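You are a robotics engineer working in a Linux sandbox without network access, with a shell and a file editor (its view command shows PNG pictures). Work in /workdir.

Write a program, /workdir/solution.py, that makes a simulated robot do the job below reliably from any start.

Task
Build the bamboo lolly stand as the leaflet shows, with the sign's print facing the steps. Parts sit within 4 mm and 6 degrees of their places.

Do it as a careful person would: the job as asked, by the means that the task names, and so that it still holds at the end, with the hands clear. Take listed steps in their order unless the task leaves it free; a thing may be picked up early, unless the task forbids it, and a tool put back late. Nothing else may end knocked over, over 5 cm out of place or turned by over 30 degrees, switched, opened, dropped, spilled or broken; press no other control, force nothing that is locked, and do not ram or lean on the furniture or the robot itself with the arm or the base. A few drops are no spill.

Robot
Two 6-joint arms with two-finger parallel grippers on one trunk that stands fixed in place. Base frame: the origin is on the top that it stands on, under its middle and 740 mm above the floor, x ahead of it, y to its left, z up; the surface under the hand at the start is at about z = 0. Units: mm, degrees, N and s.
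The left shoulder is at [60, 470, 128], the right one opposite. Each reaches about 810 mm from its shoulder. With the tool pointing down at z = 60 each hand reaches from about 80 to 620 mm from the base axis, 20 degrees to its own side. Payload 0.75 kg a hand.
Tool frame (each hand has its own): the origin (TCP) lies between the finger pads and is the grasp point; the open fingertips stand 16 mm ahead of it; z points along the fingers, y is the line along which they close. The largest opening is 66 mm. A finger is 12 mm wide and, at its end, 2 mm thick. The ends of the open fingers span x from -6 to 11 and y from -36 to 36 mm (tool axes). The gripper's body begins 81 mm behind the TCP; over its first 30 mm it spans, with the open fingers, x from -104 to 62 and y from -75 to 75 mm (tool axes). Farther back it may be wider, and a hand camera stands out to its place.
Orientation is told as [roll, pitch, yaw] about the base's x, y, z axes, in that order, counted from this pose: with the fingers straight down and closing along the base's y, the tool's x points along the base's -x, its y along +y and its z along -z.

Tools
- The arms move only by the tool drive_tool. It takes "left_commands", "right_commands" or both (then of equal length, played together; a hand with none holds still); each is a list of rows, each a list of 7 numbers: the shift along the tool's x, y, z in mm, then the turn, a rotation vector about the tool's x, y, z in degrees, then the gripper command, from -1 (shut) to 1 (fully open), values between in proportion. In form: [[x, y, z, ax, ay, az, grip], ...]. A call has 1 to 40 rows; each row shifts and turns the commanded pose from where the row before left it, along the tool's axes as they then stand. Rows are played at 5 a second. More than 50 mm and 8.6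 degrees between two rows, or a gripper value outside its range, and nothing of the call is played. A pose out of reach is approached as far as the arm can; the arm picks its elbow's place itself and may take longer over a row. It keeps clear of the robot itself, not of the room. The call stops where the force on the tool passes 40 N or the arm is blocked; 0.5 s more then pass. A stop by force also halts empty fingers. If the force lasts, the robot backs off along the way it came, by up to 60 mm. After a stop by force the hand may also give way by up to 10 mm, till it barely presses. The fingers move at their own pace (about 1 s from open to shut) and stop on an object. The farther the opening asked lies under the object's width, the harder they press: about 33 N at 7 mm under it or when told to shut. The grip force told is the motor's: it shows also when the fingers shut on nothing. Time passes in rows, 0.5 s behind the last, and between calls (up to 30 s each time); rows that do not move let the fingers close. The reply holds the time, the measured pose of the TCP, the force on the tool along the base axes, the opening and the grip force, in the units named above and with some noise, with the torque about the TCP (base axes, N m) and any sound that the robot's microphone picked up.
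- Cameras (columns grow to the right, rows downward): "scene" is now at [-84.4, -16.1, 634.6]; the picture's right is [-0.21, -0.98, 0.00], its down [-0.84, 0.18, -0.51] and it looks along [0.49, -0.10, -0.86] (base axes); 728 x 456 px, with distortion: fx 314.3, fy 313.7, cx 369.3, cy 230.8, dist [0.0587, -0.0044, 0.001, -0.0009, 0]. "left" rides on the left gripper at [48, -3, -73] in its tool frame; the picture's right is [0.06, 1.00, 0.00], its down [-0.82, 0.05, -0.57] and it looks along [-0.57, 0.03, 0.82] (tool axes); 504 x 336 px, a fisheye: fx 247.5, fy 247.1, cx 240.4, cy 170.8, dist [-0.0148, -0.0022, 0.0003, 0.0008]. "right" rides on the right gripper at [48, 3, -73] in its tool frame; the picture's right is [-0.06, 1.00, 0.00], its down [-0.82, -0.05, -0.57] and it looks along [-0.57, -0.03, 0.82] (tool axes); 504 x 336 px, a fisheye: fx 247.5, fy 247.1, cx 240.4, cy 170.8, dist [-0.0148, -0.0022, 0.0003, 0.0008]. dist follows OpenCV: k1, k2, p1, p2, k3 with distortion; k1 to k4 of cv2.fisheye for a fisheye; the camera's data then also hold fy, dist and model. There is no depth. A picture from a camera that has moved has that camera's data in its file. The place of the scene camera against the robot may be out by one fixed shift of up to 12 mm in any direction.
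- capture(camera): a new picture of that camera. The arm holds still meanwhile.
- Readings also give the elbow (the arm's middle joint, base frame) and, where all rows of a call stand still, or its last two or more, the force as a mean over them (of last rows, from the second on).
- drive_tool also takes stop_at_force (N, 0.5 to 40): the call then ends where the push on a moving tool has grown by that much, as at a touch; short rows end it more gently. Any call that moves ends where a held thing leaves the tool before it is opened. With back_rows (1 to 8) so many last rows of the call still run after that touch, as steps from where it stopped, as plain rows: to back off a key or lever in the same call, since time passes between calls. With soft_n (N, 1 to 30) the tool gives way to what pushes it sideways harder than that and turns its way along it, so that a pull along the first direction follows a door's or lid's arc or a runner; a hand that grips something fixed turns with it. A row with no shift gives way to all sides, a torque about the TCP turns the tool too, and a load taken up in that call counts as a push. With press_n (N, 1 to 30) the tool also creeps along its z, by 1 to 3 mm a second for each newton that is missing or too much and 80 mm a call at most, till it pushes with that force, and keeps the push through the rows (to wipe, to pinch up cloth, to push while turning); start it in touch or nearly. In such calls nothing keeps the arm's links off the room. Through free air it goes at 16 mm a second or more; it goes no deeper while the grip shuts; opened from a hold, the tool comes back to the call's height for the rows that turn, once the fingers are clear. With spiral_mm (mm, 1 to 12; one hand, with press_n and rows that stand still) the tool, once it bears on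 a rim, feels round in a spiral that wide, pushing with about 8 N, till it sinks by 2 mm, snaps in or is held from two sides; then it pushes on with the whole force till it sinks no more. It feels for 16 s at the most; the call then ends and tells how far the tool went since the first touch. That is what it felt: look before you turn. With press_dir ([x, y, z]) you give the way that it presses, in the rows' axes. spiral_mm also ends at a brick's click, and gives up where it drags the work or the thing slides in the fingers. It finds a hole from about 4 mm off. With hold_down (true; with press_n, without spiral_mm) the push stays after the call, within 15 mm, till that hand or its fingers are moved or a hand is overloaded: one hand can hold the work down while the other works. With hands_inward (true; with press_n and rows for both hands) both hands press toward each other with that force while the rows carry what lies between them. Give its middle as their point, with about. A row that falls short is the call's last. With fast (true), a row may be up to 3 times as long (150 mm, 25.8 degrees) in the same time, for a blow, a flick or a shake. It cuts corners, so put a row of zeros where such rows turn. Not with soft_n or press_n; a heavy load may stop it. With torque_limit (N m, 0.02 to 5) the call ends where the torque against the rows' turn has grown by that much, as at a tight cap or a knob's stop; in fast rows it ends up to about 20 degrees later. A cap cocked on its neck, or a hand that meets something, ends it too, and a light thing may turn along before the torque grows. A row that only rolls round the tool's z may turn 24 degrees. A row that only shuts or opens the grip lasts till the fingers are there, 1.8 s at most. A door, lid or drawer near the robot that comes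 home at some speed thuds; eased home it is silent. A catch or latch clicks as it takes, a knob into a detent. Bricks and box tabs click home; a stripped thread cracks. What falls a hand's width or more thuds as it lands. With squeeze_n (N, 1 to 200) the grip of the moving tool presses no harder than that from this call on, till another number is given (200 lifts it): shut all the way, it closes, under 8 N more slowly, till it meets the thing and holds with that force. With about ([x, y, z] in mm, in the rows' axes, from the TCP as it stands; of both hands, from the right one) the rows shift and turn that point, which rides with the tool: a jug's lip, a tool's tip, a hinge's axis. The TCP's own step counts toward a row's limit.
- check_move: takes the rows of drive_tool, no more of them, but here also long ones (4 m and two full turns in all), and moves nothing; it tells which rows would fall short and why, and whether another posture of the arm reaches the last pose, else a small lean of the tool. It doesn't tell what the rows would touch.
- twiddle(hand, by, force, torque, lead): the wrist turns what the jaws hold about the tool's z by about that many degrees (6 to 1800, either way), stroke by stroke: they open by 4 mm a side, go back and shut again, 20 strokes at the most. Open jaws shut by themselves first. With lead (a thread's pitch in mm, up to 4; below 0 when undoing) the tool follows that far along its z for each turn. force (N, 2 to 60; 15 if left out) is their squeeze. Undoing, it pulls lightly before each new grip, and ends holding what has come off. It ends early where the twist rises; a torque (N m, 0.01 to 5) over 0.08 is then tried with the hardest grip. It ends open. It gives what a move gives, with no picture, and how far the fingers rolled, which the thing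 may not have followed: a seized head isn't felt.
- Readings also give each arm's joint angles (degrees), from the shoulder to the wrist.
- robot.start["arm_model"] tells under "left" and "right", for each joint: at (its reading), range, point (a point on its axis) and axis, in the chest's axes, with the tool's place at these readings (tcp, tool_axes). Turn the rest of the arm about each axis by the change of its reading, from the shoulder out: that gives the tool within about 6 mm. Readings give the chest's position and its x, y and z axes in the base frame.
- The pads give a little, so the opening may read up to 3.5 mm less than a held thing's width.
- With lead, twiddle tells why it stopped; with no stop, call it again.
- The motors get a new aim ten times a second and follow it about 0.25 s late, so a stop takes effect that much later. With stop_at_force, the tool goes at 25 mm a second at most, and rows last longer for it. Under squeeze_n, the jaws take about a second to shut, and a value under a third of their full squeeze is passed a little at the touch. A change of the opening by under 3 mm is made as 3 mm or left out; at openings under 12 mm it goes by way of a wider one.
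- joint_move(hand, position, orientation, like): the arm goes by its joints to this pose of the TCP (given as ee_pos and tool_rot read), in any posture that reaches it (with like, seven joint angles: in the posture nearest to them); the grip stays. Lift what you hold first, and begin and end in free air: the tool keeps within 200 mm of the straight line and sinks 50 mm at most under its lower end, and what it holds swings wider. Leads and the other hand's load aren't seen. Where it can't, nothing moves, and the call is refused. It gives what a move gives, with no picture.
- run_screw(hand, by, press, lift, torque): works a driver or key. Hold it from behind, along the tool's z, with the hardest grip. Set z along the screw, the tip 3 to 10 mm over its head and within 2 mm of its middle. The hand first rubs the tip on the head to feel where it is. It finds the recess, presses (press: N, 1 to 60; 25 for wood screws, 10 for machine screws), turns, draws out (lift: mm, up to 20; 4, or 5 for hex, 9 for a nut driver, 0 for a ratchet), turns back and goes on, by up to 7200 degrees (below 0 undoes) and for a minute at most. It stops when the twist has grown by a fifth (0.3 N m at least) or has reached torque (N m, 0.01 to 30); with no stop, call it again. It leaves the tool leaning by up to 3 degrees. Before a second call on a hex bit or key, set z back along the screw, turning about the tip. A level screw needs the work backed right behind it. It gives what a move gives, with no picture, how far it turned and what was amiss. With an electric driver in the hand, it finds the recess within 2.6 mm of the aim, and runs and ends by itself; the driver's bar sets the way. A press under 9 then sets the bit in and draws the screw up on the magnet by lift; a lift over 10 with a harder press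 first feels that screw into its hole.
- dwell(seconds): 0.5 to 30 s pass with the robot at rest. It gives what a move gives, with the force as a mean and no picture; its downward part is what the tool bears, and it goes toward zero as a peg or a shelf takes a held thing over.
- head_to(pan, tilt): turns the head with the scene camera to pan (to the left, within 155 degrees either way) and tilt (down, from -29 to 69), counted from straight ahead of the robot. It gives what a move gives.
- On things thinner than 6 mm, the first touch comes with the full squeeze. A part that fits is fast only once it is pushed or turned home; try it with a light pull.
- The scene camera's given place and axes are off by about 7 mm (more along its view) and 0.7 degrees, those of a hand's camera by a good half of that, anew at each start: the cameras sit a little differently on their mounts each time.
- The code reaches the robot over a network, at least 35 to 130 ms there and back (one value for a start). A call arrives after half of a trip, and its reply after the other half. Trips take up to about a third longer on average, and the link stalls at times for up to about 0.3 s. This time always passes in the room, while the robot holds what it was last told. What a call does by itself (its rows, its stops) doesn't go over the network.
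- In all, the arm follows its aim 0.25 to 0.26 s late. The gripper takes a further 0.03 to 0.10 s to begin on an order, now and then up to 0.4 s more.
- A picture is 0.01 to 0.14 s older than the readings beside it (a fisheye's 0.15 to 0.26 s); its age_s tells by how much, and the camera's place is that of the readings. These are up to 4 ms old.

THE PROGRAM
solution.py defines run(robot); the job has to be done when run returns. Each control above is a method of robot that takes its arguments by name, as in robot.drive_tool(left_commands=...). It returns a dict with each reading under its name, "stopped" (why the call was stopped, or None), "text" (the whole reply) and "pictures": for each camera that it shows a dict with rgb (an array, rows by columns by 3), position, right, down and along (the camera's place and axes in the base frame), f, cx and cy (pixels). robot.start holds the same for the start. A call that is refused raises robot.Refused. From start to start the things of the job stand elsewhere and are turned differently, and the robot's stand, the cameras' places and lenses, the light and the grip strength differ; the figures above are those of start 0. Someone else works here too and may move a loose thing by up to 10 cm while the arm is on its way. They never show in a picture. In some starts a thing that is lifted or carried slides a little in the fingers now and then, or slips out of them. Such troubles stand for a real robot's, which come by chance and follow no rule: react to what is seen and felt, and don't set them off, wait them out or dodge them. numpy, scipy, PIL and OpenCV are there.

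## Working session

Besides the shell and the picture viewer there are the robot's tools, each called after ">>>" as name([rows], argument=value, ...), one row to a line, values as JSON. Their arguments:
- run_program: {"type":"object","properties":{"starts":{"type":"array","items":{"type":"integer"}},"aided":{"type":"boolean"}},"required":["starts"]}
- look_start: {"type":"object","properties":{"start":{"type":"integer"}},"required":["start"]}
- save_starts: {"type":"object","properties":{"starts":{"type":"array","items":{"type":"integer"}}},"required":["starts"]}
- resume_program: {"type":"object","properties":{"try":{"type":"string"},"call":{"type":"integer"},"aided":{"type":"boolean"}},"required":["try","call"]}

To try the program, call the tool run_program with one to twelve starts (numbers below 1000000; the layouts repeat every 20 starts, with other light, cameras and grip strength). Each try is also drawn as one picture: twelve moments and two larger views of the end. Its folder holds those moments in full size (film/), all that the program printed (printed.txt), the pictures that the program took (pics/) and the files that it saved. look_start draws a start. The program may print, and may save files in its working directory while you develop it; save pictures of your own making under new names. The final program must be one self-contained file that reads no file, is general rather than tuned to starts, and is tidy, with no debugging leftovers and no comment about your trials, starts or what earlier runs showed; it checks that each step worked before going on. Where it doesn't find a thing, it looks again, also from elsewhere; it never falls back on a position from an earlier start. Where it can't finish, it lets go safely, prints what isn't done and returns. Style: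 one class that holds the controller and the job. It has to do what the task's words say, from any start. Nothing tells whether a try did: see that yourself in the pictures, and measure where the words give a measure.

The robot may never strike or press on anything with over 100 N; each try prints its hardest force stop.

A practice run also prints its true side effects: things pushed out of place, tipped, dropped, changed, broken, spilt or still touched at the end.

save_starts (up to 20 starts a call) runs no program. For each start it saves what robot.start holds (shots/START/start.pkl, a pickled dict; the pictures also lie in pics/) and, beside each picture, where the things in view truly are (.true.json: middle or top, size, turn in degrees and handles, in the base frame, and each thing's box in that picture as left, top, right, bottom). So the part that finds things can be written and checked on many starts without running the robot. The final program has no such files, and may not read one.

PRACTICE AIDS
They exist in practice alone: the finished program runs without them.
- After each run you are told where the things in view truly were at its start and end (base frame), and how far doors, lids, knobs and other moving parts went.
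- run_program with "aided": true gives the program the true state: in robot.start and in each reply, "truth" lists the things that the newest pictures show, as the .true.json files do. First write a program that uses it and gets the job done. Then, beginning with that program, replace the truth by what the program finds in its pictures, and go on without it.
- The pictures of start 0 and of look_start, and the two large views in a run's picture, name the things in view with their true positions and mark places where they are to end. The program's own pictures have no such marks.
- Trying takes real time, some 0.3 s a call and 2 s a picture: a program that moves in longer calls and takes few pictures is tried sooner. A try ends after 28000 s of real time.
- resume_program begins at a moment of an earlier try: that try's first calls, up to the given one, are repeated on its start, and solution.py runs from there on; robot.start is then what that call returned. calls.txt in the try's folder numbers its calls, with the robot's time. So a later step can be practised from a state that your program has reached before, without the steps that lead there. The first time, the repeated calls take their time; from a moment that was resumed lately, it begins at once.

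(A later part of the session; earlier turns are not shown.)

```bash
cd /workdir && sed -n 1290,1703p solution.py
```

```text
                opening = min(grasp.width + extra, OPEN)
                gripping, standing = (self.arm_bodies(arm, each, opening) for each in joints[:2])
                if lowest(gripping[:4]) < 0:
                    break
                if clearance(gripping[:4], around, .5) < .5:
                    continue
                body = min(clearance(gripping[4:] + standing[4:], around, 20), lowest(gripping[4:]))
                if body < (4 if held else 8):
                    break
                fingers = [(kind, shift(z=6) @ finger) for kind, finger in gripping[:4]] + standing[:4]
                beside = clearance(fingers, obstacles, 8)
                total = cost + penalty + ((8 - beside) / 4) ** 2 + ((20 - body) / 10) ** 2
                if beside > 1 and total < best[0]:
                    best = total, pose, opening
        return best

    def taking(self, arm, part, grasp):
        pose = self.pose(part)
        if part.kind == 'pole':
            pose = pose @ turn(Z, np.arctan2(pose[2, Y], pose[2, X]))
        poses = [pose @ alike for alike in PARTS[part.kind].alike]
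        return self.fit_grasp(arm, part, grasp, poses, LIFT, self.furniture([part]))

    def giving(self, arm, part, grasp, held=False):
        seat, kind = self.seat(part), PARTS[part.kind]
        poses = [seat @ alike for alike in kind.alike]
        return self.fit_grasp(arm, part, grasp, poses, kind.depth + 35, self.furniture([part]), held)

    def held_grasp(self, arm):
        return Record(pose=inverse(self.local(arm.part)), width=arm.width + 1, cost=0.)

    def meeting(self, part, holds):
        """A pose in the air at which two hands can have a part at once; holds lists each arm with its grasp."""
        left, right = (grasp[:3, Z] for arm in self.arms for holder, grasp in holds if holder is arm)
        down, across = unit(left + right), unit(right - left)
        upright = np.eye(4)
        upright[:3, :3] = np.cross(across, -down), across, -down
        centre = shift(*-np.mean([grasp[:3, 3] for _, grasp in holds], 0))
        options = []
        for _ in range(150):
            place = motion(self.random.uniform([170, -90, 170, -.35, -.6, -.7], [340, 90, 330, .35, .6, .7]))
            pose = place @ upright @ centre
            stances = [self.stance(arm, pose @ grasp @ shift(z=-back))
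                       for arm, grasp in holds for back in (0, STAND_OFF)]
            cost = sum(cost for _, cost in stances) / 2 + pose[2, 3] / 200
            if cost < np.inf and all(abs(stances[k][0] - stances[k + 1][0]).max() < 40 * DEG for k in (0, 2)):
                options.append((cost, pose, stances[0][0], stances[2][0]))
        obstacles = self.furniture([part])
        for cost, pose, *joints in sorted(options, key=lambda option: option[0])[:25]:
            one, other = (self.arm_bodies(arm, each, 45) for (arm, _), each in zip(holds, joints))
            if clearance(one + other + [(part.kind, pose)], obstacles, 45) >= 45 and clearance(one, other, 15) >= 15:
                return pose
        return None

    def handover(self, part, giver, taker):
        """The taker's hold, with the pose at which it gets the part; None if the two hands don't fit together."""
        opening, alone = min(taker.grasp.width + 24, OPEN), [(part.kind, np.eye(4))]
        for alike in PARTS[part.kind].alike:
            one, other = giver.grasp.pose, alike @ taker.grasp.pose
            apart = [np.linalg.norm((one - other)[:3] @ [0, 0, -back, 1]) for back in (0, 110)]
            if apart[0] < 24 or apart[1] < 120 or one[:3, Z] @ other[:3, Z] < -.9:
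                continue
            hand = self.hand_bodies(other, opening)
            if clearance(self.hand_bodies(one, giver.grasp.width + 14), hand, 14) >= 14 and \
                    clearance(hand[4:], alone, 10) >= 10 and clearance(hand[:4], alone, 3) >= 3:
                meeting = self.meeting(part, [(giver.arm, one), (taker.arm, other)])
                if meeting is not None:
                    return Record(arm=taker.arm, grasp=taker.grasp, tool=other, opening=opening, meeting=meeting)
        return None

    def plan(self, part):
        """The first two holds of the cheapest way to the seat, with at most two handovers; None where there is none."""
        holder = self.holder(part)
        holds = [Record(arm=arm, grasp=grasp) for arm in self.arms for grasp in PARTS[part.kind].grasps]
        firsts = [Record(arm=holder, grasp=self.held_grasp(holder), cost=0.)] if holder else []
        for hold in [] if holder else holds:
            cost, pose, opening = self.taking(hold.arm, part, hold.grasp)
            if cost < np.inf:
                firsts.append(Record(arm=hold.arm, grasp=hold.grasp, cost=cost + hold.grasp.cost, opening=opening,
                                     tool=inverse(self.pose(part)) @ pose @ hold.grasp.pose))

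        def ending(hold):
            held = bool(holder) and hold is firsts[0]
            return hold.grasp.cost + 2.2 * self.giving(hold.arm, part, hold.grasp, held)[0]

        def cheapest(some, arm, count):
            possible = [hold for hold in some if hold.arm is arm and hold.cost < np.inf]
            return sorted(possible, key=lambda hold: hold.cost)[:count]

        chains, passing = [(first.cost + ending(first), [first]) for first in firsts], 8 if holder else 4
        if firsts and min(cost for cost, _ in chains) > passing:
            for hold in holds:
                hold.cost = hold.grasp.cost + ending(hold)
            for arm in self.arms:
                between_them = [hold for hold in holds if hold.arm is not arm]
                chains += [(first.cost + last.cost + passing, [first, last])
                           for first in cheapest(firsts, arm, 60) for last in cheapest(holds, self.other(arm), 80)]
                chains += [(first.cost + middle.grasp.cost + last.cost + passing + 8, [first, middle, last])
                           for first in cheapest(firsts, arm, 6) for middle in between_them
                           for last in cheapest(holds, arm, 12)]
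        known = {}
        for cost, chain in sorted(chains, key=lambda each: each[0]):
            links = [(id(giver), id(taker)) for giver, taker in zip(chain, chain[1:])]
            for link, giver, taker in zip(links, chain, chain[1:]):
                if link not in known:
                    known[link] = self.handover(part, giver, taker)
                if not known[link]:
                    break
            else:
                if cost < np.inf:
                    return chain[0], known[links[0]] if links else None
        return None, None

    def doubt(self, part, covariance):
        """The variance of the level distance between a part and its seat, at the places where they meet."""
        total, jacobian = 0, self.locate(part)[1]
        for support, point in self.supports(part):
            pose, support_jacobian = self.locate(support)
            rates = (adjoint(shift(*-carry(pose, point))) @ (jacobian - support_jacobian))[:2]
            total += np.trace(rates @ covariance @ rates.T)
        return total

    def outlooks(self, arm, target, distances, rises, obstacles, azimuths=(-np.pi, np.pi)):
        """Costs and joint angles at which a free hand looks at a point with room to spare, the easy ones first."""
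        options = []
        for _ in range(700):
            azimuth, rise, distance, roll = self.random.uniform(*zip(azimuths, rises, distances, (-np.pi, np.pi)))
            eye = target + distance * (turn(Z, azimuth) @ turn(Y, -rise))[:3, X]
            tool = aimed(eye, target, roll) @ turn(X, -12 * DEG) @ inverse(self.local(arm.eye))
            joints, cost = self.stance(arm, tool)
            if cost < 3:
                options.append((cost + abs(joints - arm.joints).sum() / 8 + max(distance - 300, 0) / 60, joints))
        options.sort(key=lambda option: option[0])
        return ((cost, joints) for cost, joints in options if self.room(arm, joints, obstacles, 40) >= 40)

    def viewpoint(self, arm, part, busy):
        """The joint angles from which a free hand sees best how a part stands to its seat, clear of the busy arm.

        A sign whose print is still to be read is looked at from the front.
        """
        things = [part] + [thing for thing in self.family(self.base) if thing is not part]
        target = np.mean([carry(self.pose(support), point) for support, point in self.supports(part)], 0) + [0, 0, 25]
        front = np.arctan2(*-self.pose(self.base)[1::-1, Y])
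        azimuths = front + np.array([-1, 1]) * (1.1 if part.kind == 'sign' and not self.print_read else np.pi)
        outlooks = self.outlooks(arm, target, (170, 360), (.15, 1), self.obstacles(arm) + busy, azimuths)
        options = list(islice(outlooks, 24))
        now, view, scores = arm.joints, Record(lens=arm.lens, arm=arm, frame=arm.eye), []
        for cost, joints in options:
            arm.joints = joints
            marks = self.outline(view, things)
            information = 0 * self.covariance
            if len(marks.owner):
                _, marks.screws, rates = self.linearise(view, things, marks)
                information = rates.T @ (rates * self.trust(marks)[:, None] / 2)
            scores.append((self.doubt(part, self.informed(information)) * (1 + cost / 8), joints))
        arm.joints = now
        return min(scores, key=lambda score: score[0], default=(0, None))[1]

    # ---- The job ----

    def supports(self, part):
        """What a part goes into or onto: each a thing and a point on it."""
        if part.kind == 'side':
            return [(self.base, np.array([part.place * SIDE_X, SIDE_Y + end, BASE_TOP])) for end in (-50, 50)]
        if part.kind == 'pole':
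            return [(self.base, np.array([part.place * POLE_X, POLE_Y, BASE_TOP]))]
        below = sorted((other for other in self.parts if other.kind == ('side' if part.kind == 'rail' else 'pole')),
                       key=lambda other: other.place)
        if part.kind == 'rail':
            tenon = np.array([0, (part.place - 1) * STEP_LENGTH, STEP_HEIGHTS[part.place] + TENON])
            return [(side, tenon) for side in below]
        return [(pole, np.array([0, 0, POLE_LENGTH * (self.pose(pole)[2, 2] > 0)])) for pole in below]

    @staticmethod
    def design(part):
        """A part's place on the base, as the leaflet has it."""
        if part.kind == 'side':
            return shift(part.place * SIDE_X, SIDE_Y, SIDE_FLOOR)
        if part.kind == 'rail':
            return shift(0, SIDE_Y + (part.place - 1) * STEP_LENGTH, SIDE_FLOOR + STEP_HEIGHTS[part.place])
        if part.kind == 'pole':
            return shift(part.place * POLE_X, POLE_Y, POLE_FLOOR)
        return shift(0, POLE_Y, POLE_FLOOR + POLE_LENGTH)

    def seat(self, part):
        """Where a part has to go, given how the parts under it truly stand."""
        seat = self.pose(self.base) @ self.design(part)
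        if part.kind in ('side', 'pole'):
            return seat
        one, other = (carry(inverse(seat) @ self.pose(support), point) for support, point in self.supports(part))
        return seat @ shift(*(one + other)[:2] / 2) @ turn(Z, np.arctan2(*(other - one)[1::-1]))

    def nearest(self, part, pose):
        """Of the poses at which a part is alike to this one, the one that is nearest to its present turn."""
        now = self.pose(part)
        poses = [pose @ alike for alike in PARTS[part.kind].alike]
        pose = max(poses, key=lambda each: np.trace(each[:3, :3].T @ now[:3, :3]))
        return pose @ turn(Z, vector_of(inverse(pose) @ now)[5]) if part.kind == 'pole' else pose

    def misses(self, part, pose):
        """How far a part's points that meet its supports lie from where they would at a pose."""
        pose = self.nearest(part, pose)
        points = np.array([carry(self.pose(support), point) for support, point in self.supports(part)])
        return carry(self.pose(part) @ inverse(pose), points) - points

    def appraise(self, part):
        """Notes whether a part sits in its place."""
        if part.place is None or part.lost or self.holder(part):
            part.done = False
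            return
        design = self.nearest(part, self.pose(self.base) @ self.design(part))
        offset = inverse(design) @ self.pose(part)
        miss = np.linalg.norm(middle_of(part.kind, offset) - SHAPES[part.kind].middle)
        part.done = miss < 3.4 and np.linalg.norm(vector_of(offset)[3:]) < 4.5 * DEG and \
            abs(self.misses(part, design)[:, Z]).max() < 4
        if part.done and part.parent is not self.base:
            self.attach(part, self.base)

    def reach_for(self, arm, part, hold):
        """Brings open fingers round a part, looking again on the way, and shuts them."""
        needed = [part.parent, part] if part.parent in self.things else [part]
        arm.opening = hold.opening
        self.travel(arm, self.joints_for(arm, self.pose(part) @ hold.tool @ shift(z=-STAND_OFF)))
        for back in 24, 0:
            self.loosen(needed[0], spread(1, 0, 0, .3) if len(needed) > 1 else spread(.7, .7, .5, .5))
            self.look([arm, None], needed)
            self.move(arm, self.pose(part) @ hold.tool @ shift(z=-back), step=8, fine=True)
        self.look([arm], [part])
        self.set_opening(arm, 0)
        if abs(arm.width + 1 - hold.grasp.width) > 3.5:
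            self.set_opening(arm, hold.opening)
            self.loosen(part, spread(3, 3, 3, 3))
            raise RuntimeError(f'the fingers missed the {part.kind}')
        self.attach(part, arm.tool)
        self.loosen(part, spread(1, 1, 1.5, 1.5))
        arm.part = part

    def let_go(self, arm, opening):
        arm.part = None
        self.set_opening(arm, opening)
        self.move(arm, self.pose(arm.tool) @ shift(z=-STAND_OFF), step=9)

    def pick(self, part, hold):
        arm = hold.arm
        self.park(self.other(arm))
        self.reach_for(arm, part, hold)
        self.move(arm, shift(z=LIFT) @ self.pose(arm.tool), step=6)
        self.loosen(part, spread(.5, .5, 1, 1))
        self.look([arm, None], [part])

    def pass_over(self, giver, part, hold):
        self.park(hold.arm)
        self.travel(giver, self.joints_for(giver, hold.meeting @ inverse(self.local(part))))
        self.loosen(part, spread(1, 1, 2, 2))
        self.look([giver, None], [part])
        self.reach_for(hold.arm, part, hold)
        self.let_go(giver, giver.width + 14)
        self.loosen(part, spread(.5, .5, 1, 1))
        self.look([giver, hold.arm, None], [part])

    def set_down(self, arm):
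        """Lays a held part on a free spot of the table."""
        part, grasp, obstacles, poses = arm.part, self.held_grasp(arm), self.furniture([arm.part]), []
        for rest in PARTS[part.kind].rests:
            low, hand_low = lowest([(part.kind, rest)]), lowest(self.hand_bodies(rest @ grasp.pose, OPEN))
            count = 2500 if hand_low > low - 12 else 0
            for x, y, yaw in self.random.uniform([60, -500, -np.pi], [520, 500, np.pi], (count, 3)):
                pose = shift(x, y, .5 - min(low, hand_low)) @ turn(Z, yaw) @ rest
                bodies = [(part.kind, pose)] + self.hand_bodies(pose @ grasp.pose, OPEN)
                if self.stance(arm, pose @ grasp.pose)[1] < 3 and clearance(bodies, obstacles, 15) >= 15:
                    poses.append(pose)
        _, pose, opening = self.fit_grasp(arm, part, grasp, poses, LIFT, obstacles, held=True)
        if pose is None:
            raise RuntimeError(f'there is no room to lay the {part.kind} down')
        tool = pose @ inverse(self.local(part))
        self.park(self.other(arm))
        self.travel(arm, self.joints_for(arm, shift(z=LIFT) @ tool))
        self.move(arm, tool, step=5)
        self.attach(part, None)
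        self.loosen(part, spread(2, 2, 3, 3))
        self.let_go(arm, opening)

    def put_in(self, arm, part):
        """Lowers a held part into its seat while the other hand watches, and tries again in circles if it sticks."""
        watcher, depth = self.other(arm), PARTS[part.kind].depth
        _, chosen, opening = self.giving(arm, part, self.held_grasp(arm), held=True)
        seated = chosen @ inverse(self.local(part))
        if self.room(watcher, None, self.arm_bodies(arm, self.joints_for(arm, seated)), 90) < 90:
            self.park(watcher)
        watcher.opening = OPEN
        self.travel(arm, self.joints_for(arm, shift(z=depth + 35) @ seated))
        self.loosen(part, spread(1, 1, 2, 2))
        self.loosen(self.base, spread(1, 0, 0, .3))

        def tool_at(height):
            return shift(z=height) @ self.nearest(part, self.seat(part)) @ inverse(self.local(part))

        def stuck(height):
            return self.pose(arm.tool)[2, 3] - tool_at(max(height, 0))[2, 3] > 3.5

        def look():
            self.loosen(part, spread(.3, .3, .3, .3))
            self.look([watcher, arm, None], [self.base, part])

        def watch():
            tools = tool_at(depth + 20), tool_at(0), tool_at(0) @ shift(z=-STAND_OFF)
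            busy = [body for tool in tools for body in self.loaded_bodies(arm, self.joints_for(arm, tool))]
            joints = self.viewpoint(watcher, part, busy)
            if joints is not None:
                self.travel(watcher, joints)
            look()

        self.look([arm, None], [self.base, part])
        watch()
        for attempt in range(6):
            self.move(arm, tool_at(depth + 18), step=8, fine=True)
            if attempt % 2 == 0:
                watch()
            else:
                look()
            for height in 9, 6, 3.5:
                self.move(arm, tool_at(depth + height), step=6, fine=True)
                look()
                if abs(self.misses(part, self.seat(part))[:, :2]).max() < PARTS[part.kind].leeway:
                    break
            for height in depth - 8, -3.5:
                if attempt == 0 or height < 0:
                    self.move(arm, tool_at(height), step=3.5)
                if stuck(height):
                    self.wiggle(arm, tool_at(height))
                    if stuck(height):
                        break
            self.loosen(part, spread(.7, 1, 2, 1))
            self.loosen(self.base, spread(.5, 0, 0, .2))
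            look()
            heights = self.misses(part, self.seat(part))[:, Z]
            if heights.max() < 2.5:
                self.attach(part, self.base)
                self.loosen(part, spread(.7, 1, 1.5, .5))
                self.let_go(arm, opening)
                self.look([watcher, arm, None], [self.base, part])
                return self.appraise(part)
            self.move(arm, shift(z=depth + 28 - heights.min()) @ self.pose(arm.tool), step=6)
        raise RuntimeError(f'the {part.kind} does not go in')

    def build_in(self, part):
        """Takes a part to its place, from wherever it is."""
        for arm in self.arms:
            if arm.part and arm.part is not part:
                self.set_down(arm)
        for _ in range(8):
            if part.done:
                return
            first, second = self.plan(part)
            if first is None:
                if self.holder(part):
                    self.set_down(self.holder(part))
                raise RuntimeError(f'no grasp brings the {part.kind} to its place')
            if first.arm.part is not part:
                self.pick(part, first)
            elif second:
                self.pass_over(first.arm, part, second)
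            else:
                self.put_in(first.arm, part)
        raise RuntimeError(f'the {part.kind} does not stay in its place')

    def open_parts(self):
        """The parts still to be put in, in the leaflet's order. One that carries finished parts is left alone."""
        carrying = {'side': 'rail', 'pole': 'sign'}
        return [part for part in self.parts if not part.done and
                not any(other.done and other.kind == carrying.get(part.kind) for other in self.parts)]

    def assign_places(self):
        """Of the two sides and the two poles, the one for the far end of the base goes first."""
        far = np.sign((self.pose(self.base)[:3, 3] - self.arms[0].shoulder) @ self.pose(self.base)[:3, X])
        for part, place in zip(self.parts, (far, -far, 0, 1, 2, far, -far, 0)):
            if part.place is None:
                part.place = place

    def attempt(self, action, *arguments):
        """Does something, and tells of any trouble instead of giving up."""
        try:
            return action(*arguments)
        except (RuntimeError, LookupError, ValueError, self.robot.Refused) as trouble:
            print(f'Trouble: {trouble}.')
            self.setbacks = np.array([*self.setbacks, *(self.pose(arm.tool) for arm in self.arms)])
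            return None

    def work(self):
        """Surveys the table and does the steps that are open. True if there were none."""
        self.survey()
        self.assign_places()
        parts = self.open_parts()
        for part in parts:
            self.build_in(part)
        return not parts

    def run(self):
        for _ in range(ROUNDS):
            if self.attempt(self.work):
                break
            for arm in self.arms:
                self.attempt(self.withdraw, arm)
        for arm in self.arms * 3:
            if arm.part:
                self.attempt(self.set_down, arm)
        for arm in self.arms:
            self.attempt(self.park, arm)
        missing = [part.kind for part in self.parts if not part.done]
        print(f'Not in place: {", ".join(missing)}.' if missing else 'The stand is built.')


def run(robot):
    StandBuilder(robot).run()
```

>>> run_program(starts=[112,113,114,115,116,117,118,119,120,121,122,123], aided=false)

```text
start 112: the program ran to its end; ended at 844 s after 526 calls; force stops 0; side effects: none; picture: runs/028_start112/film.png
truly, at the start (base frame, mm): lolly stand base middle [320.0, 58.0, 12.0], turned 18.0 degrees; stepped side middle [309.0, 387.0, 57.0], turned -89.0 degrees; bamboo pole middle [416.0, 389.0, 80.0], turned -89.0 degrees; stepped side middle [310.0, 287.0, 57.0], turned -89.0 degrees; bamboo pole middle [417.0, 289.0, 80.0], turned -89.0 degrees; slotted rail middle [270.0, -259.0, 23.0], turned -87.0 degrees; slotted rail middle [332.0, -256.0, 23.0], turned -87.0 degrees; slotted rail middle [394.0, -254.0, 23.0], turned -87.0 degrees; price sign middle [453.0, -251.0, 48.0], turned -87.0 degrees; rail board middle [358.0, -255.0, 12.0], turned -87.0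 degrees; pole board middle [344.0, 338.0, 8.0], turned -89.0 degrees; lolly stand leaflet middle [627.0, 65.0, 133.0], turned -89.0 degrees
truly, at the end (base frame, mm): lolly stand base middle [320.0, 58.0, 12.0], turned 18.0 degrees; stepped side middle [245.0, 14.0, 60.0], turned 18.0 degrees; bamboo pole middle [204.0, 87.0, 83.0], turned -143.0 degrees; stepped side middle [406.0, 67.0, 60.0], turned 18.0 degrees; bamboo pole middle [395.0, 150.0, 83.0], turned -122.0 degrees; slotted rail middle [337.0, 5.0, 53.0], turned -162.0 degrees; slotted rail middle [326.0, 40.0, 78.0], turned 19.0 degrees; slotted rail middle [314.0, 76.0, 103.0], turned 18.0 degrees; price sign middle [300.0, 118.0, 182.0], turned 18.0 degrees; pole board middle [344.0, 338.0, 8.0], turned -89.0 degrees; rail board middle [358.0, -255.0, 12.0], turned -87.0 degrees
The stand is built.

start 113: the program ran to its end; ended at 697 s after 471 calls; force stops 0; side effects: none; picture: runs/028_start113/film.png
truly, at the start (base frame, mm): lolly stand base middle [255.0, -73.0, 12.0], turned 162.0 degrees; stepped side middle [266.0, 256.0, 57.0], turned -91.0 degrees; bamboo pole middle [373.0, 255.0, 80.0], turned -91.0 degrees; stepped side middle [265.0, 156.0, 57.0], turned -91.0 degrees; bamboo pole middle [372.0, 155.0, 80.0], turned -91.0 degrees; slotted rail middle [217.0, -391.0, 23.0], turned -90.0 degrees; slotted rail middle [279.0, -392.0, 23.0], turned -90.0 degrees; slotted rail middle [341.0, -392.0, 23.0], turned -90.0 degrees; price sign middle [400.0, -393.0, 48.0], turned -90.0 degrees; pole board middle [301.0, 206.0, 8.0], turned -91.0 degrees; rail board middle [305.0, -392.0, 12.0], turned -90.0 degrees; lolly stand leaflet middle [558.0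, -210.0, 133.0], turned -90.0 degrees
truly, at the end (base frame, mm): lolly stand base middle [255.0, -73.0, 12.0], turned 162.0 degrees; stepped side middle [180.0, -30.0, 60.0], turned 162.0 degrees; bamboo pole middle [140.0, -104.0, 83.0], turned -168.0 degrees; stepped side middle [342.0, -81.0, 60.0], turned 162.0 degrees; bamboo pole middle [331.0, -165.0, 83.0], turned -57.0 degrees; slotted rail middle [272.0, -19.0, 53.0], turned -18.0 degrees; slotted rail middle [261.0, -55.0, 78.0], turned 162.0 degrees; slotted rail middle [249.0, -91.0, 103.0], turned 162.0 degrees; price sign middle [235.0, -134.0, 182.0], turned 162.0 degrees; rail board middle [304.0, -392.0, 12.0], turned -91.0 degrees; pole board middle [300.0, 206.0, 8.0], turned -90.0 degrees; lolly stand leaflet middle [558.0, -210.0, 133.0], turned -90.0 degrees
Trouble: the right arm did not arrive: it fell short.
The stand is built.

start 114: the program ran to its end; ended at 716 s after 465 calls; force stops 0; side effects: none; picture: runs/028_start114/film.png
truly, at the start (base frame, mm): lolly stand base middle [245.0, -14.0, 12.0], turned -87.0 degrees; stepped side middle [263.0, 397.0, 57.0], turned -99.0 degrees; bamboo pole middle [368.0, 380.0, 80.0], turned -99.0 degrees; stepped side middle [246.0, 298.0, 57.0], turned -99.0 degrees; bamboo pole middle [352.0, 281.0, 80.0], turned -99.0 degrees; slotted rail middle [221.0, -335.0, 23.0], turned -92.0 degrees; slotted rail middle [283.0, -337.0, 23.0], turned -92.0 degrees; slotted rail middle [345.0, -339.0, 23.0], turned -92.0 degrees; price sign middle [404.0, -341.0, 48.0], turned -92.0 degrees; lolly stand leaflet middle [549.0, 13.0, 133.0], turned -89.0 degrees; rail board middle [309.0, -338.0, 12.0], turned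 -92.0 degrees; pole board middle [289.0, 342.0, 8.0], turned -99.0 degrees
truly, at the end (base frame, mm): lolly stand base middle [245.0, -14.0, 12.0], turned -87.0 degrees; stepped side middle [223.0, 70.0, 60.0], turned -87.0 degrees; bamboo pole middle [304.0, 89.0, 83.0], turned -108.0 degrees; stepped side middle [230.0, -100.0, 60.0], turned -87.0 degrees; bamboo pole middle [314.0, -112.0, 83.0], turned 129.0 degrees; slotted rail middle [188.0, -17.0, 53.0], turned 92.0 degrees; slotted rail middle [227.0, -15.0, 78.0], turned -88.0 degrees; slotted rail middle [265.0, -13.0, 103.0], turned -88.0 degrees; price sign middle [308.0, -11.0, 182.0], turned -87.0 degrees; pole board middle [289.0, 342.0, 8.0], turned -99.0 degrees; rail board middle [309.0, -338.0, 12.0], turned -92.0 degrees
The stand is built.

start 115: the program ran to its end; ended at 718 s after 467 calls; force stops 0; side effects: none; picture: runs/028_start115/film.png
truly, at the start (base frame, mm): lolly stand base middle [335.0, -48.0, 12.0], turned -99.0 degrees; stepped side middle [315.0, 295.0, 57.0], turned -90.0 degrees; bamboo pole middle [422.0, 295.0, 80.0], turned -90.0 degrees; stepped side middle [315.0, 195.0, 57.0], turned -90.0 degrees; bamboo pole middle [422.0, 195.0, 80.0], turned -90.0 degrees; slotted rail middle [274.0, -384.0, 23.0], turned -84.0 degrees; slotted rail middle [335.0, -378.0, 23.0], turned -84.0 degrees; slotted rail middle [397.0, -372.0, 23.0], turned -84.0 degrees; price sign middle [456.0, -366.0, 48.0], turned -84.0 degrees; pole board middle [350.0, 245.0, 8.0], turned -90.0 degrees; lolly stand leaflet middle [603.0, 3.0, 133.0], turned -97.0 degrees; rail board middle [361.0, -375.0, 12.0], turned -84.0 degrees
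truly, at the end (base frame, mm): lolly stand base middle [335.0, -48.0, 12.0], turned -99.0 degrees; stepped side middle [330.0, 39.0, 60.0], turned -99.0 degrees; bamboo pole middle [414.0, 40.0, 83.0], turned -142.0 degrees; stepped side middle [303.0, -129.0, 60.0], turned -99.0 degrees; bamboo pole middle [383.0, -157.0, 83.0], turned 89.0 degrees; slotted rail middle [280.0, -39.0, 53.0], turned 81.0 degrees; slotted rail middle [317.0, -45.0, 78.0], turned -99.0 degrees; slotted rail middle [354.0, -51.0, 103.0], turned -99.0 degrees; price sign middle [398.0, -58.0, 182.0], turned -99.0 degrees; rail board middle [361.0, -375.0, 12.0], turned -84.0 degrees; pole board middle [350.0, 246.0, 8.0], turned -90.0 degrees
The stand is built.

start 116: the program ran to its end; ended at 673 s after 441 calls; force stops 0; side effects: none; picture: runs/028_start116/film.png
truly, at the start (base frame, mm): lolly stand base middle [297.0, -3.0, 12.0], turned 45.0 degrees; stepped side middle [262.0, 368.0, 57.0], turned -94.0 degrees; bamboo pole middle [368.0, 361.0, 80.0], turned -94.0 degrees; stepped side middle [255.0, 268.0, 57.0], turned -94.0 degrees; bamboo pole middle [362.0, 261.0, 80.0], turned -94.0 degrees; slotted rail middle [220.0, -305.0, 23.0], turned -94.0 degrees; slotted rail middle [282.0, -309.0, 23.0], turned -94.0 degrees; slotted rail middle [344.0, -314.0, 23.0], turned -94.0 degrees; price sign middle [403.0, -318.0, 48.0], turned -94.0 degrees; pole board middle [293.0, 316.0, 8.0], turned -94.0 degrees; rail board middle [308.0, -311.0, 12.0], turned -94.0 degrees; lolly stand leaflet middle [580.0, -19.0, 133.0], turned -90.0 degrees
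truly, at the end (base frame, mm): lolly stand base middle [297.0, -3.0, 12.0], turned 45.0 degrees; stepped side middle [370.0, 44.0, 60.0], turned 45.0 degrees; bamboo pole middle [322.0, 113.0, 83.0], turned -123.0 degrees; stepped side middle [250.0, -76.0, 60.0], turned 45.0 degrees; bamboo pole middle [181.0, -28.0, 83.0], turned -137.0 degrees; slotted rail middle [336.0, -43.0, 53.0], turned 45.0 degrees; slotted rail middle [310.0, -15.0, 78.0], turned 45.0 degrees; slotted rail middle [284.0, 11.0, 103.0], turned -135.0 degrees; price sign middle [252.0, 43.0, 182.0], turned 45.0 degrees; pole board middle [292.0, 317.0, 8.0], turned -94.0 degrees; rail board middle [308.0, -311.0, 12.0], turned -94.0 degrees
The stand is built.

start 117: the program ran to its end; ended at 644 s after 425 calls; force stops 0; side effects: none; picture: runs/028_start117/film.png
truly, at the start (base frame, mm): lolly stand base middle [265.0, -37.0, 12.0], turned 11.0 degrees; stepped side middle [252.0, 304.0, 57.0], turned -86.0 degrees; bamboo pole middle [359.0, 310.0, 80.0], turned -86.0 degrees; stepped side middle [258.0, 204.0, 57.0], turned -86.0 degrees; bamboo pole middle [365.0, 210.0, 80.0], turned -86.0 degrees; slotted rail middle [215.0, -329.0, 23.0], turned -96.0 degrees; slotted rail middle [277.0, -335.0, 23.0], turned -96.0 degrees; slotted rail middle [339.0, -341.0, 23.0], turned -96.0 degrees; price sign middle [397.0, -347.0, 48.0], turned -96.0 degrees; pole board middle [290.0, 256.0, 8.0], turned -86.0 degrees; rail board middle [303.0, -338.0, 12.0], turned -96.0 degrees; lolly stand leaflet middle [578.0, -115.0, 133.0], turned -90.0 degrees
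truly, at the end (base frame, mm): lolly stand base middle [265.0, -37.0, 12.0], turned 11.0 degrees; stepped side middle [186.0, -71.0, 60.0], turned 11.0 degrees; bamboo pole middle [156.0, 7.0, 83.0], turned -149.0 degrees; stepped side middle [353.0, -39.0, 60.0], turned 11.0 degrees; bamboo pole middle [351.0, 45.0, 83.0], turned -108.0 degrees; slotted rail middle [276.0, -91.0, 53.0], turned -169.0 degrees; slotted rail middle [269.0, -54.0, 78.0], turned -169.0 degrees; slotted rail middle [263.0, -18.0, 103.0], turned -169.0 degrees; price sign middle [253.0, 27.0, 182.0], turned 11.0 degrees; rail board middle [302.0, -338.0, 12.0], turned -96.0 degrees; pole board middle [289.0, 256.0, 8.0], turned -86.0 degrees
The stand is built.

start 118: the program ran to its end; ended at 703 s after 451 calls; force stops 0; side effects: none; picture: runs/028_start118/film.png
truly, at the start (base frame, mm): lolly stand base middle [296.0, -50.0, 12.0], turned -56.0 degrees; stepped side middle [315.0, 295.0, 57.0], turned -90.0 degrees; bamboo pole middle [422.0, 295.0, 80.0], turned -90.0 degrees; stepped side middle [315.0, 195.0, 57.0], turned -90.0 degrees; bamboo pole middle [422.0, 195.0, 80.0], turned -90.0 degrees; slotted rail middle [276.0, -355.0, 23.0], turned -93.0 degrees; slotted rail middle [338.0, -357.0, 23.0], turned -93.0 degrees; slotted rail middle [400.0, -360.0, 23.0], turned -93.0 degrees; price sign middle [459.0, -363.0, 48.0], turned -93.0 degrees; pole board middle [350.0, 245.0, 8.0], turned -90.0 degrees; lolly stand leaflet middle [621.0, -69.0, 133.0], turned -91.0 degrees; rail board middle [364.0, -358.0, 12.0], turned -93.0 degrees
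truly, at the end (base frame, mm): lolly stand base middle [296.0, -50.0, 12.0], turned -56.0 degrees; stepped side middle [234.0, 10.0, 60.0], turned -56.0 degrees; bamboo pole middle [294.0, 69.0, 83.0], turned -155.0 degrees; stepped side middle [329.0, -130.0, 60.0], turned -56.0 degrees; bamboo pole middle [406.0, -97.0, 83.0], turned 143.0 degrees; slotted rail middle [250.0, -80.0, 53.0], turned -56.0 degrees; slotted rail middle [282.0, -60.0, 78.0], turned -56.0 degrees; slotted rail middle [312.0, -39.0, 103.0], turned -56.0 degrees; price sign middle [350.0, -14.0, 182.0], turned -56.0 degrees; rail board middle [365.0, -359.0, 12.0], turned -93.0 degrees; pole board middle [350.0, 245.0, 8.0], turned -90.0 degrees
The stand is built.

start 119: the program ran to its end; ended at 783 s after 484 calls; force stops 0; side effects: none; picture: runs/028_start119/film.png
truly, at the start (base frame, mm): lolly stand base middle [252.0, -97.0, 12.0], turned 16.0 degrees; stepped side middle [269.0, 270.0, 57.0], turned -92.0 degrees; bamboo pole middle [376.0, 265.0, 80.0], turned -92.0 degrees; stepped side middle [265.0, 170.0, 57.0], turned -92.0 degrees; bamboo pole middle [372.0, 165.0, 80.0], turned -92.0 degrees; slotted rail middle [220.0, -411.0, 23.0], turned -103.0 degrees; slotted rail middle [281.0, -425.0, 23.0], turned -103.0 degrees; slotted rail middle [341.0, -439.0, 23.0], turned -103.0 degrees; price sign middle [399.0, -453.0, 48.0], turned -103.0 degrees; pole board middle [302.0, 218.0, 8.0], turned -92.0 degrees; lolly stand leaflet middle [559.0, -5.0, 133.0], turned -85.0 degrees; rail board middle [306.0, -431.0, 12.0], turned -103.0 degrees
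truly, at the end (base frame, mm): lolly stand base middle [252.0, -97.0, 12.0], turned 16.0 degrees; stepped side middle [175.0, -139.0, 60.0], turned 16.0 degrees; bamboo pole middle [137.0, -65.0, 83.0], turned -144.0 degrees; stepped side middle [339.0, -91.0, 60.0], turned 16.0 degrees; bamboo pole middle [329.0, -8.0, 83.0], turned -102.0 degrees; slotted rail middle [268.0, -150.0, 53.0], turned -164.0 degrees; slotted rail middle [257.0, -114.0, 78.0], turned -164.0 degrees; slotted rail middle [247.0, -78.0, 103.0], turned -164.0 degrees; price sign middle [233.0, -36.0, 182.0], turned 17.0 degrees; rail board middle [306.0, -431.0, 12.0], turned -103.0 degrees; pole board middle [301.0, 219.0, 8.0], turned -92.0 degrees
The stand is built.

start 120: the program ran to its end; ended at 822 s after 513 calls; force stops 0; side effects: none; picture: runs/028_start120/film.png
truly, at the start (base frame, mm): lolly stand base middle [321.0, -57.0, 12.0], turned 93.0 degrees; stepped side middle [307.0, 331.0, 57.0], turned -90.0 degrees; bamboo pole middle [414.0, 330.0, 80.0], turned -90.0 degrees; stepped side middle [306.0, 231.0, 57.0], turned -90.0 degrees; bamboo pole middle [413.0, 230.0, 80.0], turned -90.0 degrees; slotted rail middle [273.0, -396.0, 23.0], turned -79.0 degrees; slotted rail middle [333.0, -384.0, 23.0], turned -79.0 degrees; slotted rail middle [394.0, -372.0, 23.0], turned -79.0 degrees; price sign middle [452.0, -360.0, 48.0], turned -79.0 degrees; pole board middle [342.0, 280.0, 8.0], turned -90.0 degrees; lolly stand leaflet middle [616.0, -10.0, 133.0], turned -90.0 degrees; rail board middle [359.0, -379.0, 12.0], turned -79.0 degrees
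truly, at the end (base frame, mm): lolly stand base middle [321.0, -57.0, 12.0], turned 93.0 degrees; stepped side middle [336.0, 30.0, 60.0], turned 93.0 degrees; bamboo pole middle [252.0, 40.0, 83.0], turned -108.0 degrees; stepped side middle [345.0, -140.0, 60.0], turned 93.0 degrees; bamboo pole middle [263.0, -160.0, 83.0], turned 154.0 degrees; slotted rail middle [379.0, -53.0, 53.0], turned 93.0 degrees; slotted rail middle [341.0, -56.0, 78.0], turned -87.0 degrees; slotted rail middle [303.0, -57.0, 103.0], turned -87.0 degrees; price sign middle [257.0, -60.0, 182.0], turned 93.0 degrees; rail board middle [359.0, -379.0, 12.0], turned -79.0 degrees; pole board middle [341.0, 281.0, 8.0], turned -90.0 degrees
The stand is built.

start 121: the program ran to its end; ended at 685 s after 437 calls; force stops 0; side effects: none; picture: runs/028_start121/film.png
truly, at the start (base frame, mm): lolly stand base middle [277.0, 56.0, 12.0], turned 88.0 degrees; stepped side middle [267.0, 433.0, 57.0], turned -104.0 degrees; bamboo pole middle [371.0, 407.0, 80.0], turned -104.0 degrees; stepped side middle [243.0, 336.0, 57.0], turned -104.0 degrees; bamboo pole middle [347.0, 310.0, 80.0], turned -104.0 degrees; slotted rail middle [212.0, -230.0, 23.0], turned -89.0 degrees; slotted rail middle [274.0, -229.0, 23.0], turned -89.0 degrees; slotted rail middle [336.0, -228.0, 23.0], turned -89.0 degrees; price sign middle [395.0, -228.0, 48.0], turned -89.0 degrees; lolly stand leaflet middle [549.0, 43.0, 133.0], turned -91.0 degrees; rail board middle [300.0, -229.0, 12.0], turned -89.0 degrees; pole board middle [289.0, 376.0, 8.0], turned -104.0 degrees
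truly, at the end (base frame, mm): lolly stand base middle [277.0, 56.0, 12.0], turned 88.0 degrees; stepped side middle [299.0, 141.0, 60.0], turned 88.0 degrees; bamboo pole middle [217.0, 158.0, 83.0], turned -145.0 degrees; stepped side middle [292.0, -29.0, 60.0], turned 88.0 degrees; bamboo pole middle [209.0, -41.0, 83.0], turned -133.0 degrees; slotted rail middle [334.0, 54.0, 53.0], turned 87.0 degrees; slotted rail middle [258.0, 57.0, 103.0], turned -92.0 degrees; price sign middle [213.0, 59.0, 182.0], turned 88.0 degrees; pole board middle [289.0, 376.0, 8.0], turned -104.0 degrees; rail board middle [300.0, -229.0, 12.0], turned -89.0 degrees
The stand is built.

start 122: the program ran to its end; ended at 729 s after 490 calls; force stops 0; side effects: none; picture: runs/028_start122/film.png
truly, at the start (base frame, mm): lolly stand base middle [325.0, -49.0, 12.0], turned -85.0 degrees; stepped side middle [260.0, 307.0, 57.0], turned -91.0 degrees; bamboo pole middle [367.0, 305.0, 80.0], turned -91.0 degrees; stepped side middle [258.0, 207.0, 57.0], turned -91.0 degrees; bamboo pole middle [365.0, 205.0, 80.0], turned -91.0 degrees; slotted rail middle [213.0, -338.0, 23.0], turned -91.0 degrees; slotted rail middle [275.0, -340.0, 23.0], turned -91.0 degrees; slotted rail middle [337.0, -341.0, 23.0], turned -91.0 degrees; price sign middle [396.0, -342.0, 48.0], turned -91.0 degrees; pole board middle [294.0, 256.0, 8.0], turned -91.0 degrees; rail board middle [301.0, -340.0, 12.0], turned -91.0 degrees; lolly stand leaflet middle [576.0, -80.0, 133.0], turned -92.0 degrees
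truly, at the end (base frame, mm): lolly stand base middle [325.0, -49.0, 12.0], turned -85.0 degrees; stepped side middle [300.0, 35.0, 60.0], turned -86.0 degrees; bamboo pole middle [381.0, 56.0, 83.0], turned -65.0 degrees; stepped side middle [314.0, -134.0, 60.0], turned -85.0 degrees; bamboo pole middle [397.0, -143.0, 83.0], turned 143.0 degrees; slotted rail middle [270.0, -52.0, 53.0], turned 94.0 degrees; slotted rail middle [307.0, -50.0, 78.0], turned -85.0 degrees; slotted rail middle [345.0, -47.0, 103.0], turned -85.0 degrees; price sign middle [388.0, -43.0, 182.0], turned -85.0 degrees; rail board middle [301.0, -340.0, 12.0], turned -91.0 degrees; pole board middle [294.0, 256.0, 8.0], turned -91.0 degrees
The stand is built.

start 123: the program ran to its end; ended at 693 s after 482 calls; force stops 0; side effects: none; picture: runs/028_start123/film.png
truly, at the start (base frame, mm): lolly stand base middle [239.0, -26.0, 12.0], turned 169.0 degrees; stepped side middle [251.0, 361.0, 57.0], turned -86.0 degrees; bamboo pole middle [358.0, 368.0, 80.0], turned -86.0 degrees; stepped side middle [258.0, 261.0, 57.0], turned -86.0 degrees; bamboo pole middle [365.0, 269.0, 80.0], turned -86.0 degrees; slotted rail middle [221.0, -322.0, 23.0], turned -92.0 degrees; slotted rail middle [283.0, -324.0, 23.0], turned -92.0 degrees; slotted rail middle [345.0, -326.0, 23.0], turned -92.0 degrees; price sign middle [404.0, -328.0, 48.0], turned -92.0 degrees; pole board middle [290.0, 313.0, 8.0], turned -86.0 degrees; lolly stand leaflet middle [557.0, -95.0, 133.0], turned -87.0 degrees; rail board middle [309.0, -325.0, 12.0], turned -92.0 degrees
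truly, at the end (base frame, mm): lolly stand base middle [239.0, -26.0, 12.0], turned 169.0 degrees; stepped side middle [159.0, 9.0, 60.0], turned 169.0 degrees; bamboo pole middle [128.0, -70.0, 83.0], turned -152.0 degrees; stepped side middle [326.0, -24.0, 60.0], turned 169.0 degrees; bamboo pole middle [325.0, -108.0, 83.0], turned 109.0 degrees; slotted rail middle [250.0, 31.0, 53.0], turned -11.0 degrees; slotted rail middle [243.0, -6.0, 78.0], turned 169.0 degrees; slotted rail middle [235.0, -43.0, 103.0], turned 169.0 degrees; price sign middle [226.0, -89.0, 182.0], turned 169.0 degrees; pole board middle [290.0, 314.0, 8.0], turned -86.0 degrees; rail board middle [309.0, -325.0, 12.0], turned -92.0 degrees
The stand is built.
```

```bash
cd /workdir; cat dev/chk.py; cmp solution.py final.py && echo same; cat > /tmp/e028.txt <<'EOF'
112 320 58 18|s 245 14 60 18|p 204 87 83|s 406 67 60 18|p 395 150 83|r 337 5 53 -162|r 326 40 78 19|r 314 76 103 18|g 300 118 182 18
113 255 -73 162|s 180 -30 60 162|p 140 -104 83|s 342 -81 60 162|p 331 -165 83|r 272 -19 53 -18|r 261 -55 78 162|r 249 -91 103 162|g 235 -134 182 162
114 245 -14 -87|s 223 70 60 -87|p 304 89 83|s 230 -100 60 -87|p 314 -112 83|r 188 -17 53 92|r 227 -15 78 -88|r 265 -13 103 -88|g 308 -11 182 -87
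115 335 -48 -99|s 330 39 60 -99|p 414 40 83|s 303 -129 60 -99|p 383 -157 83|r 280 -39 53 81|r 317 -45 78 -99|r 354 -51 103 -99|g 398 -58 182 -99
116 297 -3 45|s 370 44 60 45|p 322 113 83|s 250 -76 60 45|p 181 -28 83|r 336 -43 53 45|r 310 -15 78 45|r 284 11 103 -135|g 252 43 182 45
117 265 -37 11|s 186 -71 60 11|p 156 7 83|s 353 -39 60 11|p 351 45 83|r 276 -91 53 -169|r 269 -54 78 -169|r 263 -18 103 -169|g 253 27 182 11
118 296 -50 -56|s 234 10 60 -56|p 294 69 83|s 329 -130 60 -56|p 406 -97 83|r 250 -80 53 -56|r 282 -60 78 -56|r 312 -39 103 -56|g 350 -14 182 -56
119 252 -97 16|s 175 -139 60 16|p 137 -65 83|s 339 -91 60 16|p 329 -8 83|r 268 -150 53 -164|r 257 -114 78 -164|r 247 -78 103 -164|g 233 -36 182 17
120 321 -57 93|s 336 30 60 93|p 252 40 83|s 345 -140 60 93|p 263 -160 83|r 379 -53 53 93|r 341 -56 78 -87|r 303 -57 103 -87|g 257 -60 182 93
121 277 56 88|s 299 141 60 88|p 217 158 83|s 292 -29 60 88|p 209 -41 83|r 334 54 53 87|r 258 57 103 -92|g 213 59 182 88
122 325 -49 -85|s 300 35 60 -86|p 381 56 83|s 314 -134 60 -85|p 397 -143 83|r 270 -52 53 94|r 307 -50 78 -85|r 345 -47 103 -85|g 388 -43 182 -85
123 239 -26 169|s 159 9 60 169|p 128 -70 83|s 326 -24 60 169|p 325 -108 83|r 250 31 53 -11|r 243 -6 78 169|r 235 -43 103 169|g 226 -89 182 169
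EOF
python3 dev/chk.py < /tmp/e028.txt; ls runs/028_start121 runs/028_start121/film
```

```text
# chk.py < lines "start base x y yaw | kind x y z yaw | ..." : true end poses against the design
import sys,numpy as np
SEAT={'s':[(85,-18.4,60),(-85,-18.4,60)],'r':[(0,-56,53),(0,-18.4,78),(0,19.2,103)],'p':[(100,64,83),(-100,64,83)],'g':[(0,64,182)]}
for line in sys.stdin:
    if not line.strip(): continue
    head,*parts=line.split('|');n,bx,by,yaw=map(float,head.split());c,s=np.cos(np.radians(yaw)),np.sin(np.radians(yaw));worst=turn=0;used=set()
    for p in parts:
        k,*v=p.split();x,y,z,a=(list(map(float,v))+[yaw])[:4];q=np.array([c*(x-bx)+s*(y-by),-s*(x-bx)+c*(y-by),z])
        d=np.linalg.norm(np.array(SEAT[k])-q,axis=1);used.add((k,d.argmin()));worst=max(worst,d.min());per=180 if k=='r' else 360
        turn=max(turn,abs((a-yaw+per/2)%per-per/2))
    print(int(n),'seats filled',len(used),'worst %.1f mm %.0f deg'%(worst,turn))
same
112 seats filled 8 worst 1.5 mm 1 deg
113 seats filled 8 worst 1.0 mm 0 deg
114 seats filled 8 worst 1.5 mm 1 deg
115 seats filled 8 worst 0.8 mm 0 deg
116 seats filled 8 worst 1.0 mm 0 deg
117 seats filled 8 worst 1.7 mm 0 deg
118 seats filled 8 worst 1.4 mm 0 deg
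119 seats filled 8 worst 2.3 mm 1 deg
120 seats filled 8 worst 2.3 mm 0 deg
121 seats filled 7 worst 1.0 mm 1 deg
122 seats filled 8 worst 2.0 mm 1 deg
123 seats filled 8 worst 2.1 mm 0 deg
runs/028_start121:
calls.txt
film
film.png
pics
printed.txt
solution.py

runs/028_start121/film:
00_0s.png
01_78s.png
02_225s.png
03_311s.png
04_410s.png
05_482s.png
06_525s.png
07_557s.png
08_605s.png
09_648s.png
10_683s.png
11_685s.png
```

View /workdir/runs/028_start121/film.png

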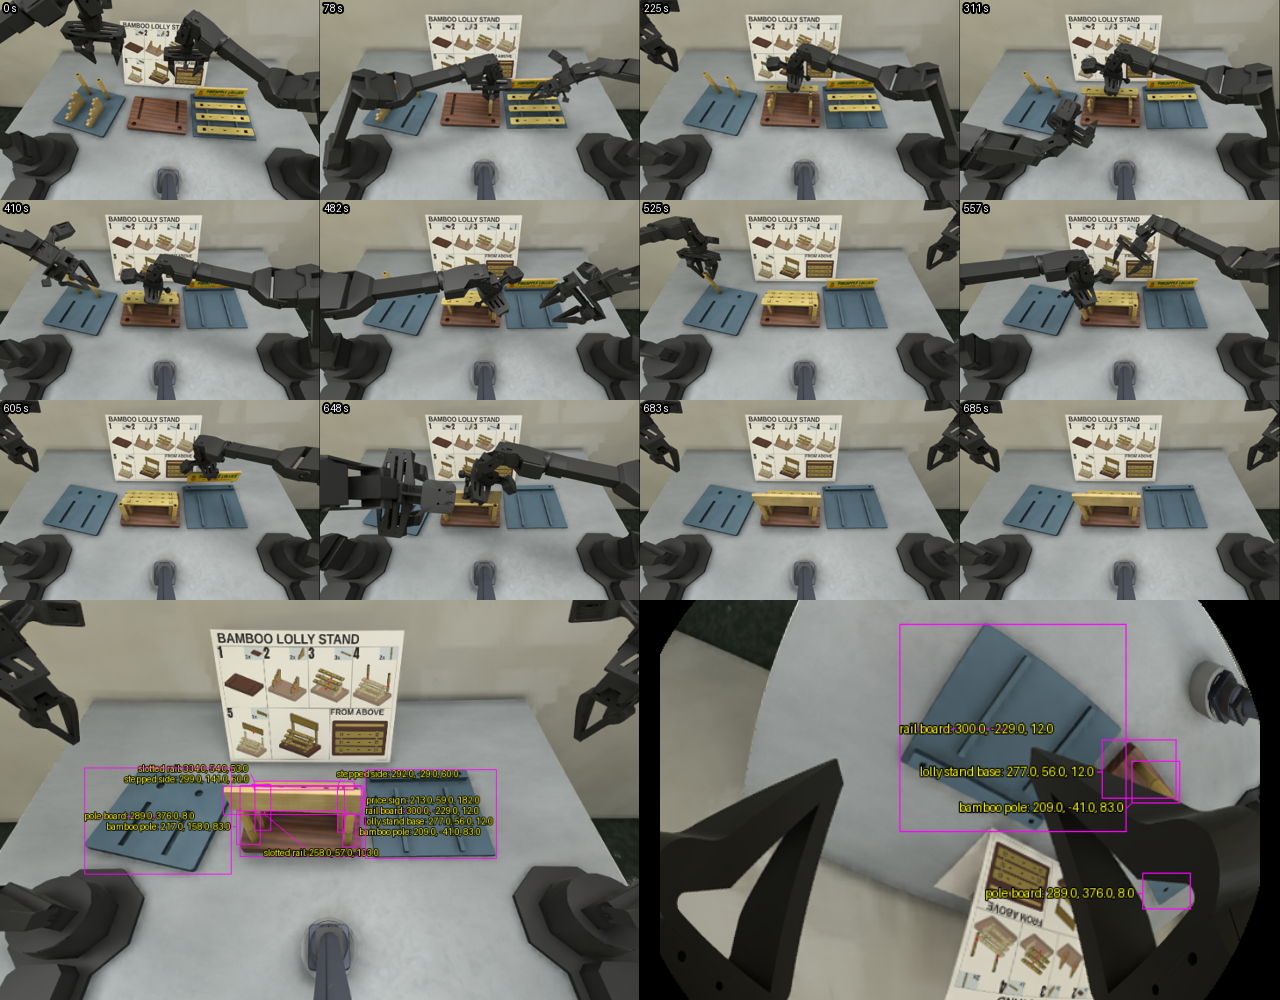

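```bash
cd /workdir && ls runs/028_start121/pics | grep png | tail -24; tail -45 runs/028_start121/calls.txt | cut -c1-160; cat dev/mont.py
```

```text
410_scene.png
413_left.png
414_right.png
415_scene.png
419_left.png
420_right.png
421_scene.png
424_left.png
425_right.png
426_scene.png
429_left.png
430_right.png
431_scene.png
435_left.png
436_right.png
437_scene.png
441_left.png
442_right.png
443_scene.png
446_scene.png
451_scene.png
453_scene.png
454_left.png
455_right.png
393 632.1 s drive_tool
394 633.2 s dwell
395 633.4 s capture
396 633.5 s capture
397 633.7 s capture
398 636.5 s drive_tool
399 642.2 s drive_tool
400 643.4 s dwell
401 643.6 s capture
402 643.7 s capture
403 643.9 s capture
404 646.3 s drive_tool
405 647.5 s dwell
406 647.6 s capture
407 647.8 s capture
408 647.9 s capture
409 650.2 s drive_tool
410 651.4 s dwell
411 651.5 s capture
412 651.6 s capture
413 651.8 s capture
414 654.3 s drive_tool
415 656.1 s drive_tool
416 657.3 s dwell
417 657.4 s capture
418 657.6 s capture
419 657.8 s capture
420 660.1 s drive_tool
421 662.6 s drive_tool
422 663.7 s dwell
423 664.0 s capture
424 664.2 s capture
425 664.3 s capture
426 667.7 s drive_tool
427 668.8 s dwell
428 669.0 s capture
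429 674.3 s drive_tool
430 680.7 s drive_tool
431 682.2 s drive_tool
432 683.3 s dwell
433 683.5 s capture
434 684.8 s dwell
435 685.0 s capture
436 685.1 s capture
437 685.2 s capture
import sys, cv2, numpy as np
# usage: mont.py out scale cols rot files...
out,sc,cols,rot=sys.argv[1],float(sys.argv[2]),int(sys.argv[3]),int(sys.argv[4])
ims=[]
for f in sys.argv[5:]:
    im=cv2.imread(f)
    if rot and 'scene' not in f: im=im[::-1,::-1]
    im=cv2.resize(im,None,fx=sc,fy=sc,interpolation=cv2.INTER_CUBIC)
    cv2.putText(im,f.split('/')[-1][:-4],(5,18),0,0.55,(0,0,255),2)
    ims.append(im)
H=max(i.shape[0] for i in ims);W=max(i.shape[1] for i in ims)
ims=[np.pad(i,((0,H-i.shape[0]),(0,W-i.shape[1]),(0,0))) for i in ims]
while len(ims)%cols: ims.append(np.zeros_like(ims[0]))
cv2.imwrite(out,np.vstack([np.hstack(ims[k:k+cols]) for k in range(0,len(ims),cols)]))
```

```bash
cd /workdir && for d in runs/028_start1*; do echo "$d: $(cat $d/printed.txt | tr '\n' ' ')"; done; head -30 runs/028_start113/calls.txt | cut -c1-200; grep -n -i -E "thud|slip|left the|reach|block|force" runs/028_start1*/calls.txt | cut -c1-220 | head -20
```

```text
runs/028_start112: The stand is built. 
runs/028_start113: Trouble: the right arm did not arrive: it fell short. The stand is built. 
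runs/028_start114: The stand is built. 
runs/028_start115: The stand is built. 
runs/028_start116: The stand is built. 
runs/028_start117: The stand is built. 
runs/028_start118: The stand is built. 
runs/028_start119: The stand is built. 
runs/028_start120: The stand is built. 
runs/028_start121: The stand is built. 
runs/028_start122: The stand is built. 
runs/028_start123: The stand is built. 
1 1.3 s head_to
2 2.4 s dwell
3 2.5 s capture
4 5.6 s joint_move
5 9.8 s drive_tool
6 10.6 s joint_move
7 13.0 s drive_tool
8 14.1 s dwell
9 14.1 s capture
10 15.7 s dwell
11 15.8 s capture
12 15.9 s capture
13 16.0 s capture
14 23.7 s drive_tool
15 24.7 s dwell
16 24.8 s capture
17 24.9 s capture
18 27.6 s drive_tool
19 28.6 s dwell
20 28.7 s capture
21 28.8 s capture
22 31.0 s drive_tool
23 32.0 s dwell
24 32.1 s capture
25 33.9 s drive_tool
26 36.5 s drive_tool
27 37.6 s dwell
28 37.7 s capture
29 37.7 s capture
30 47.0 s drive_tool
```

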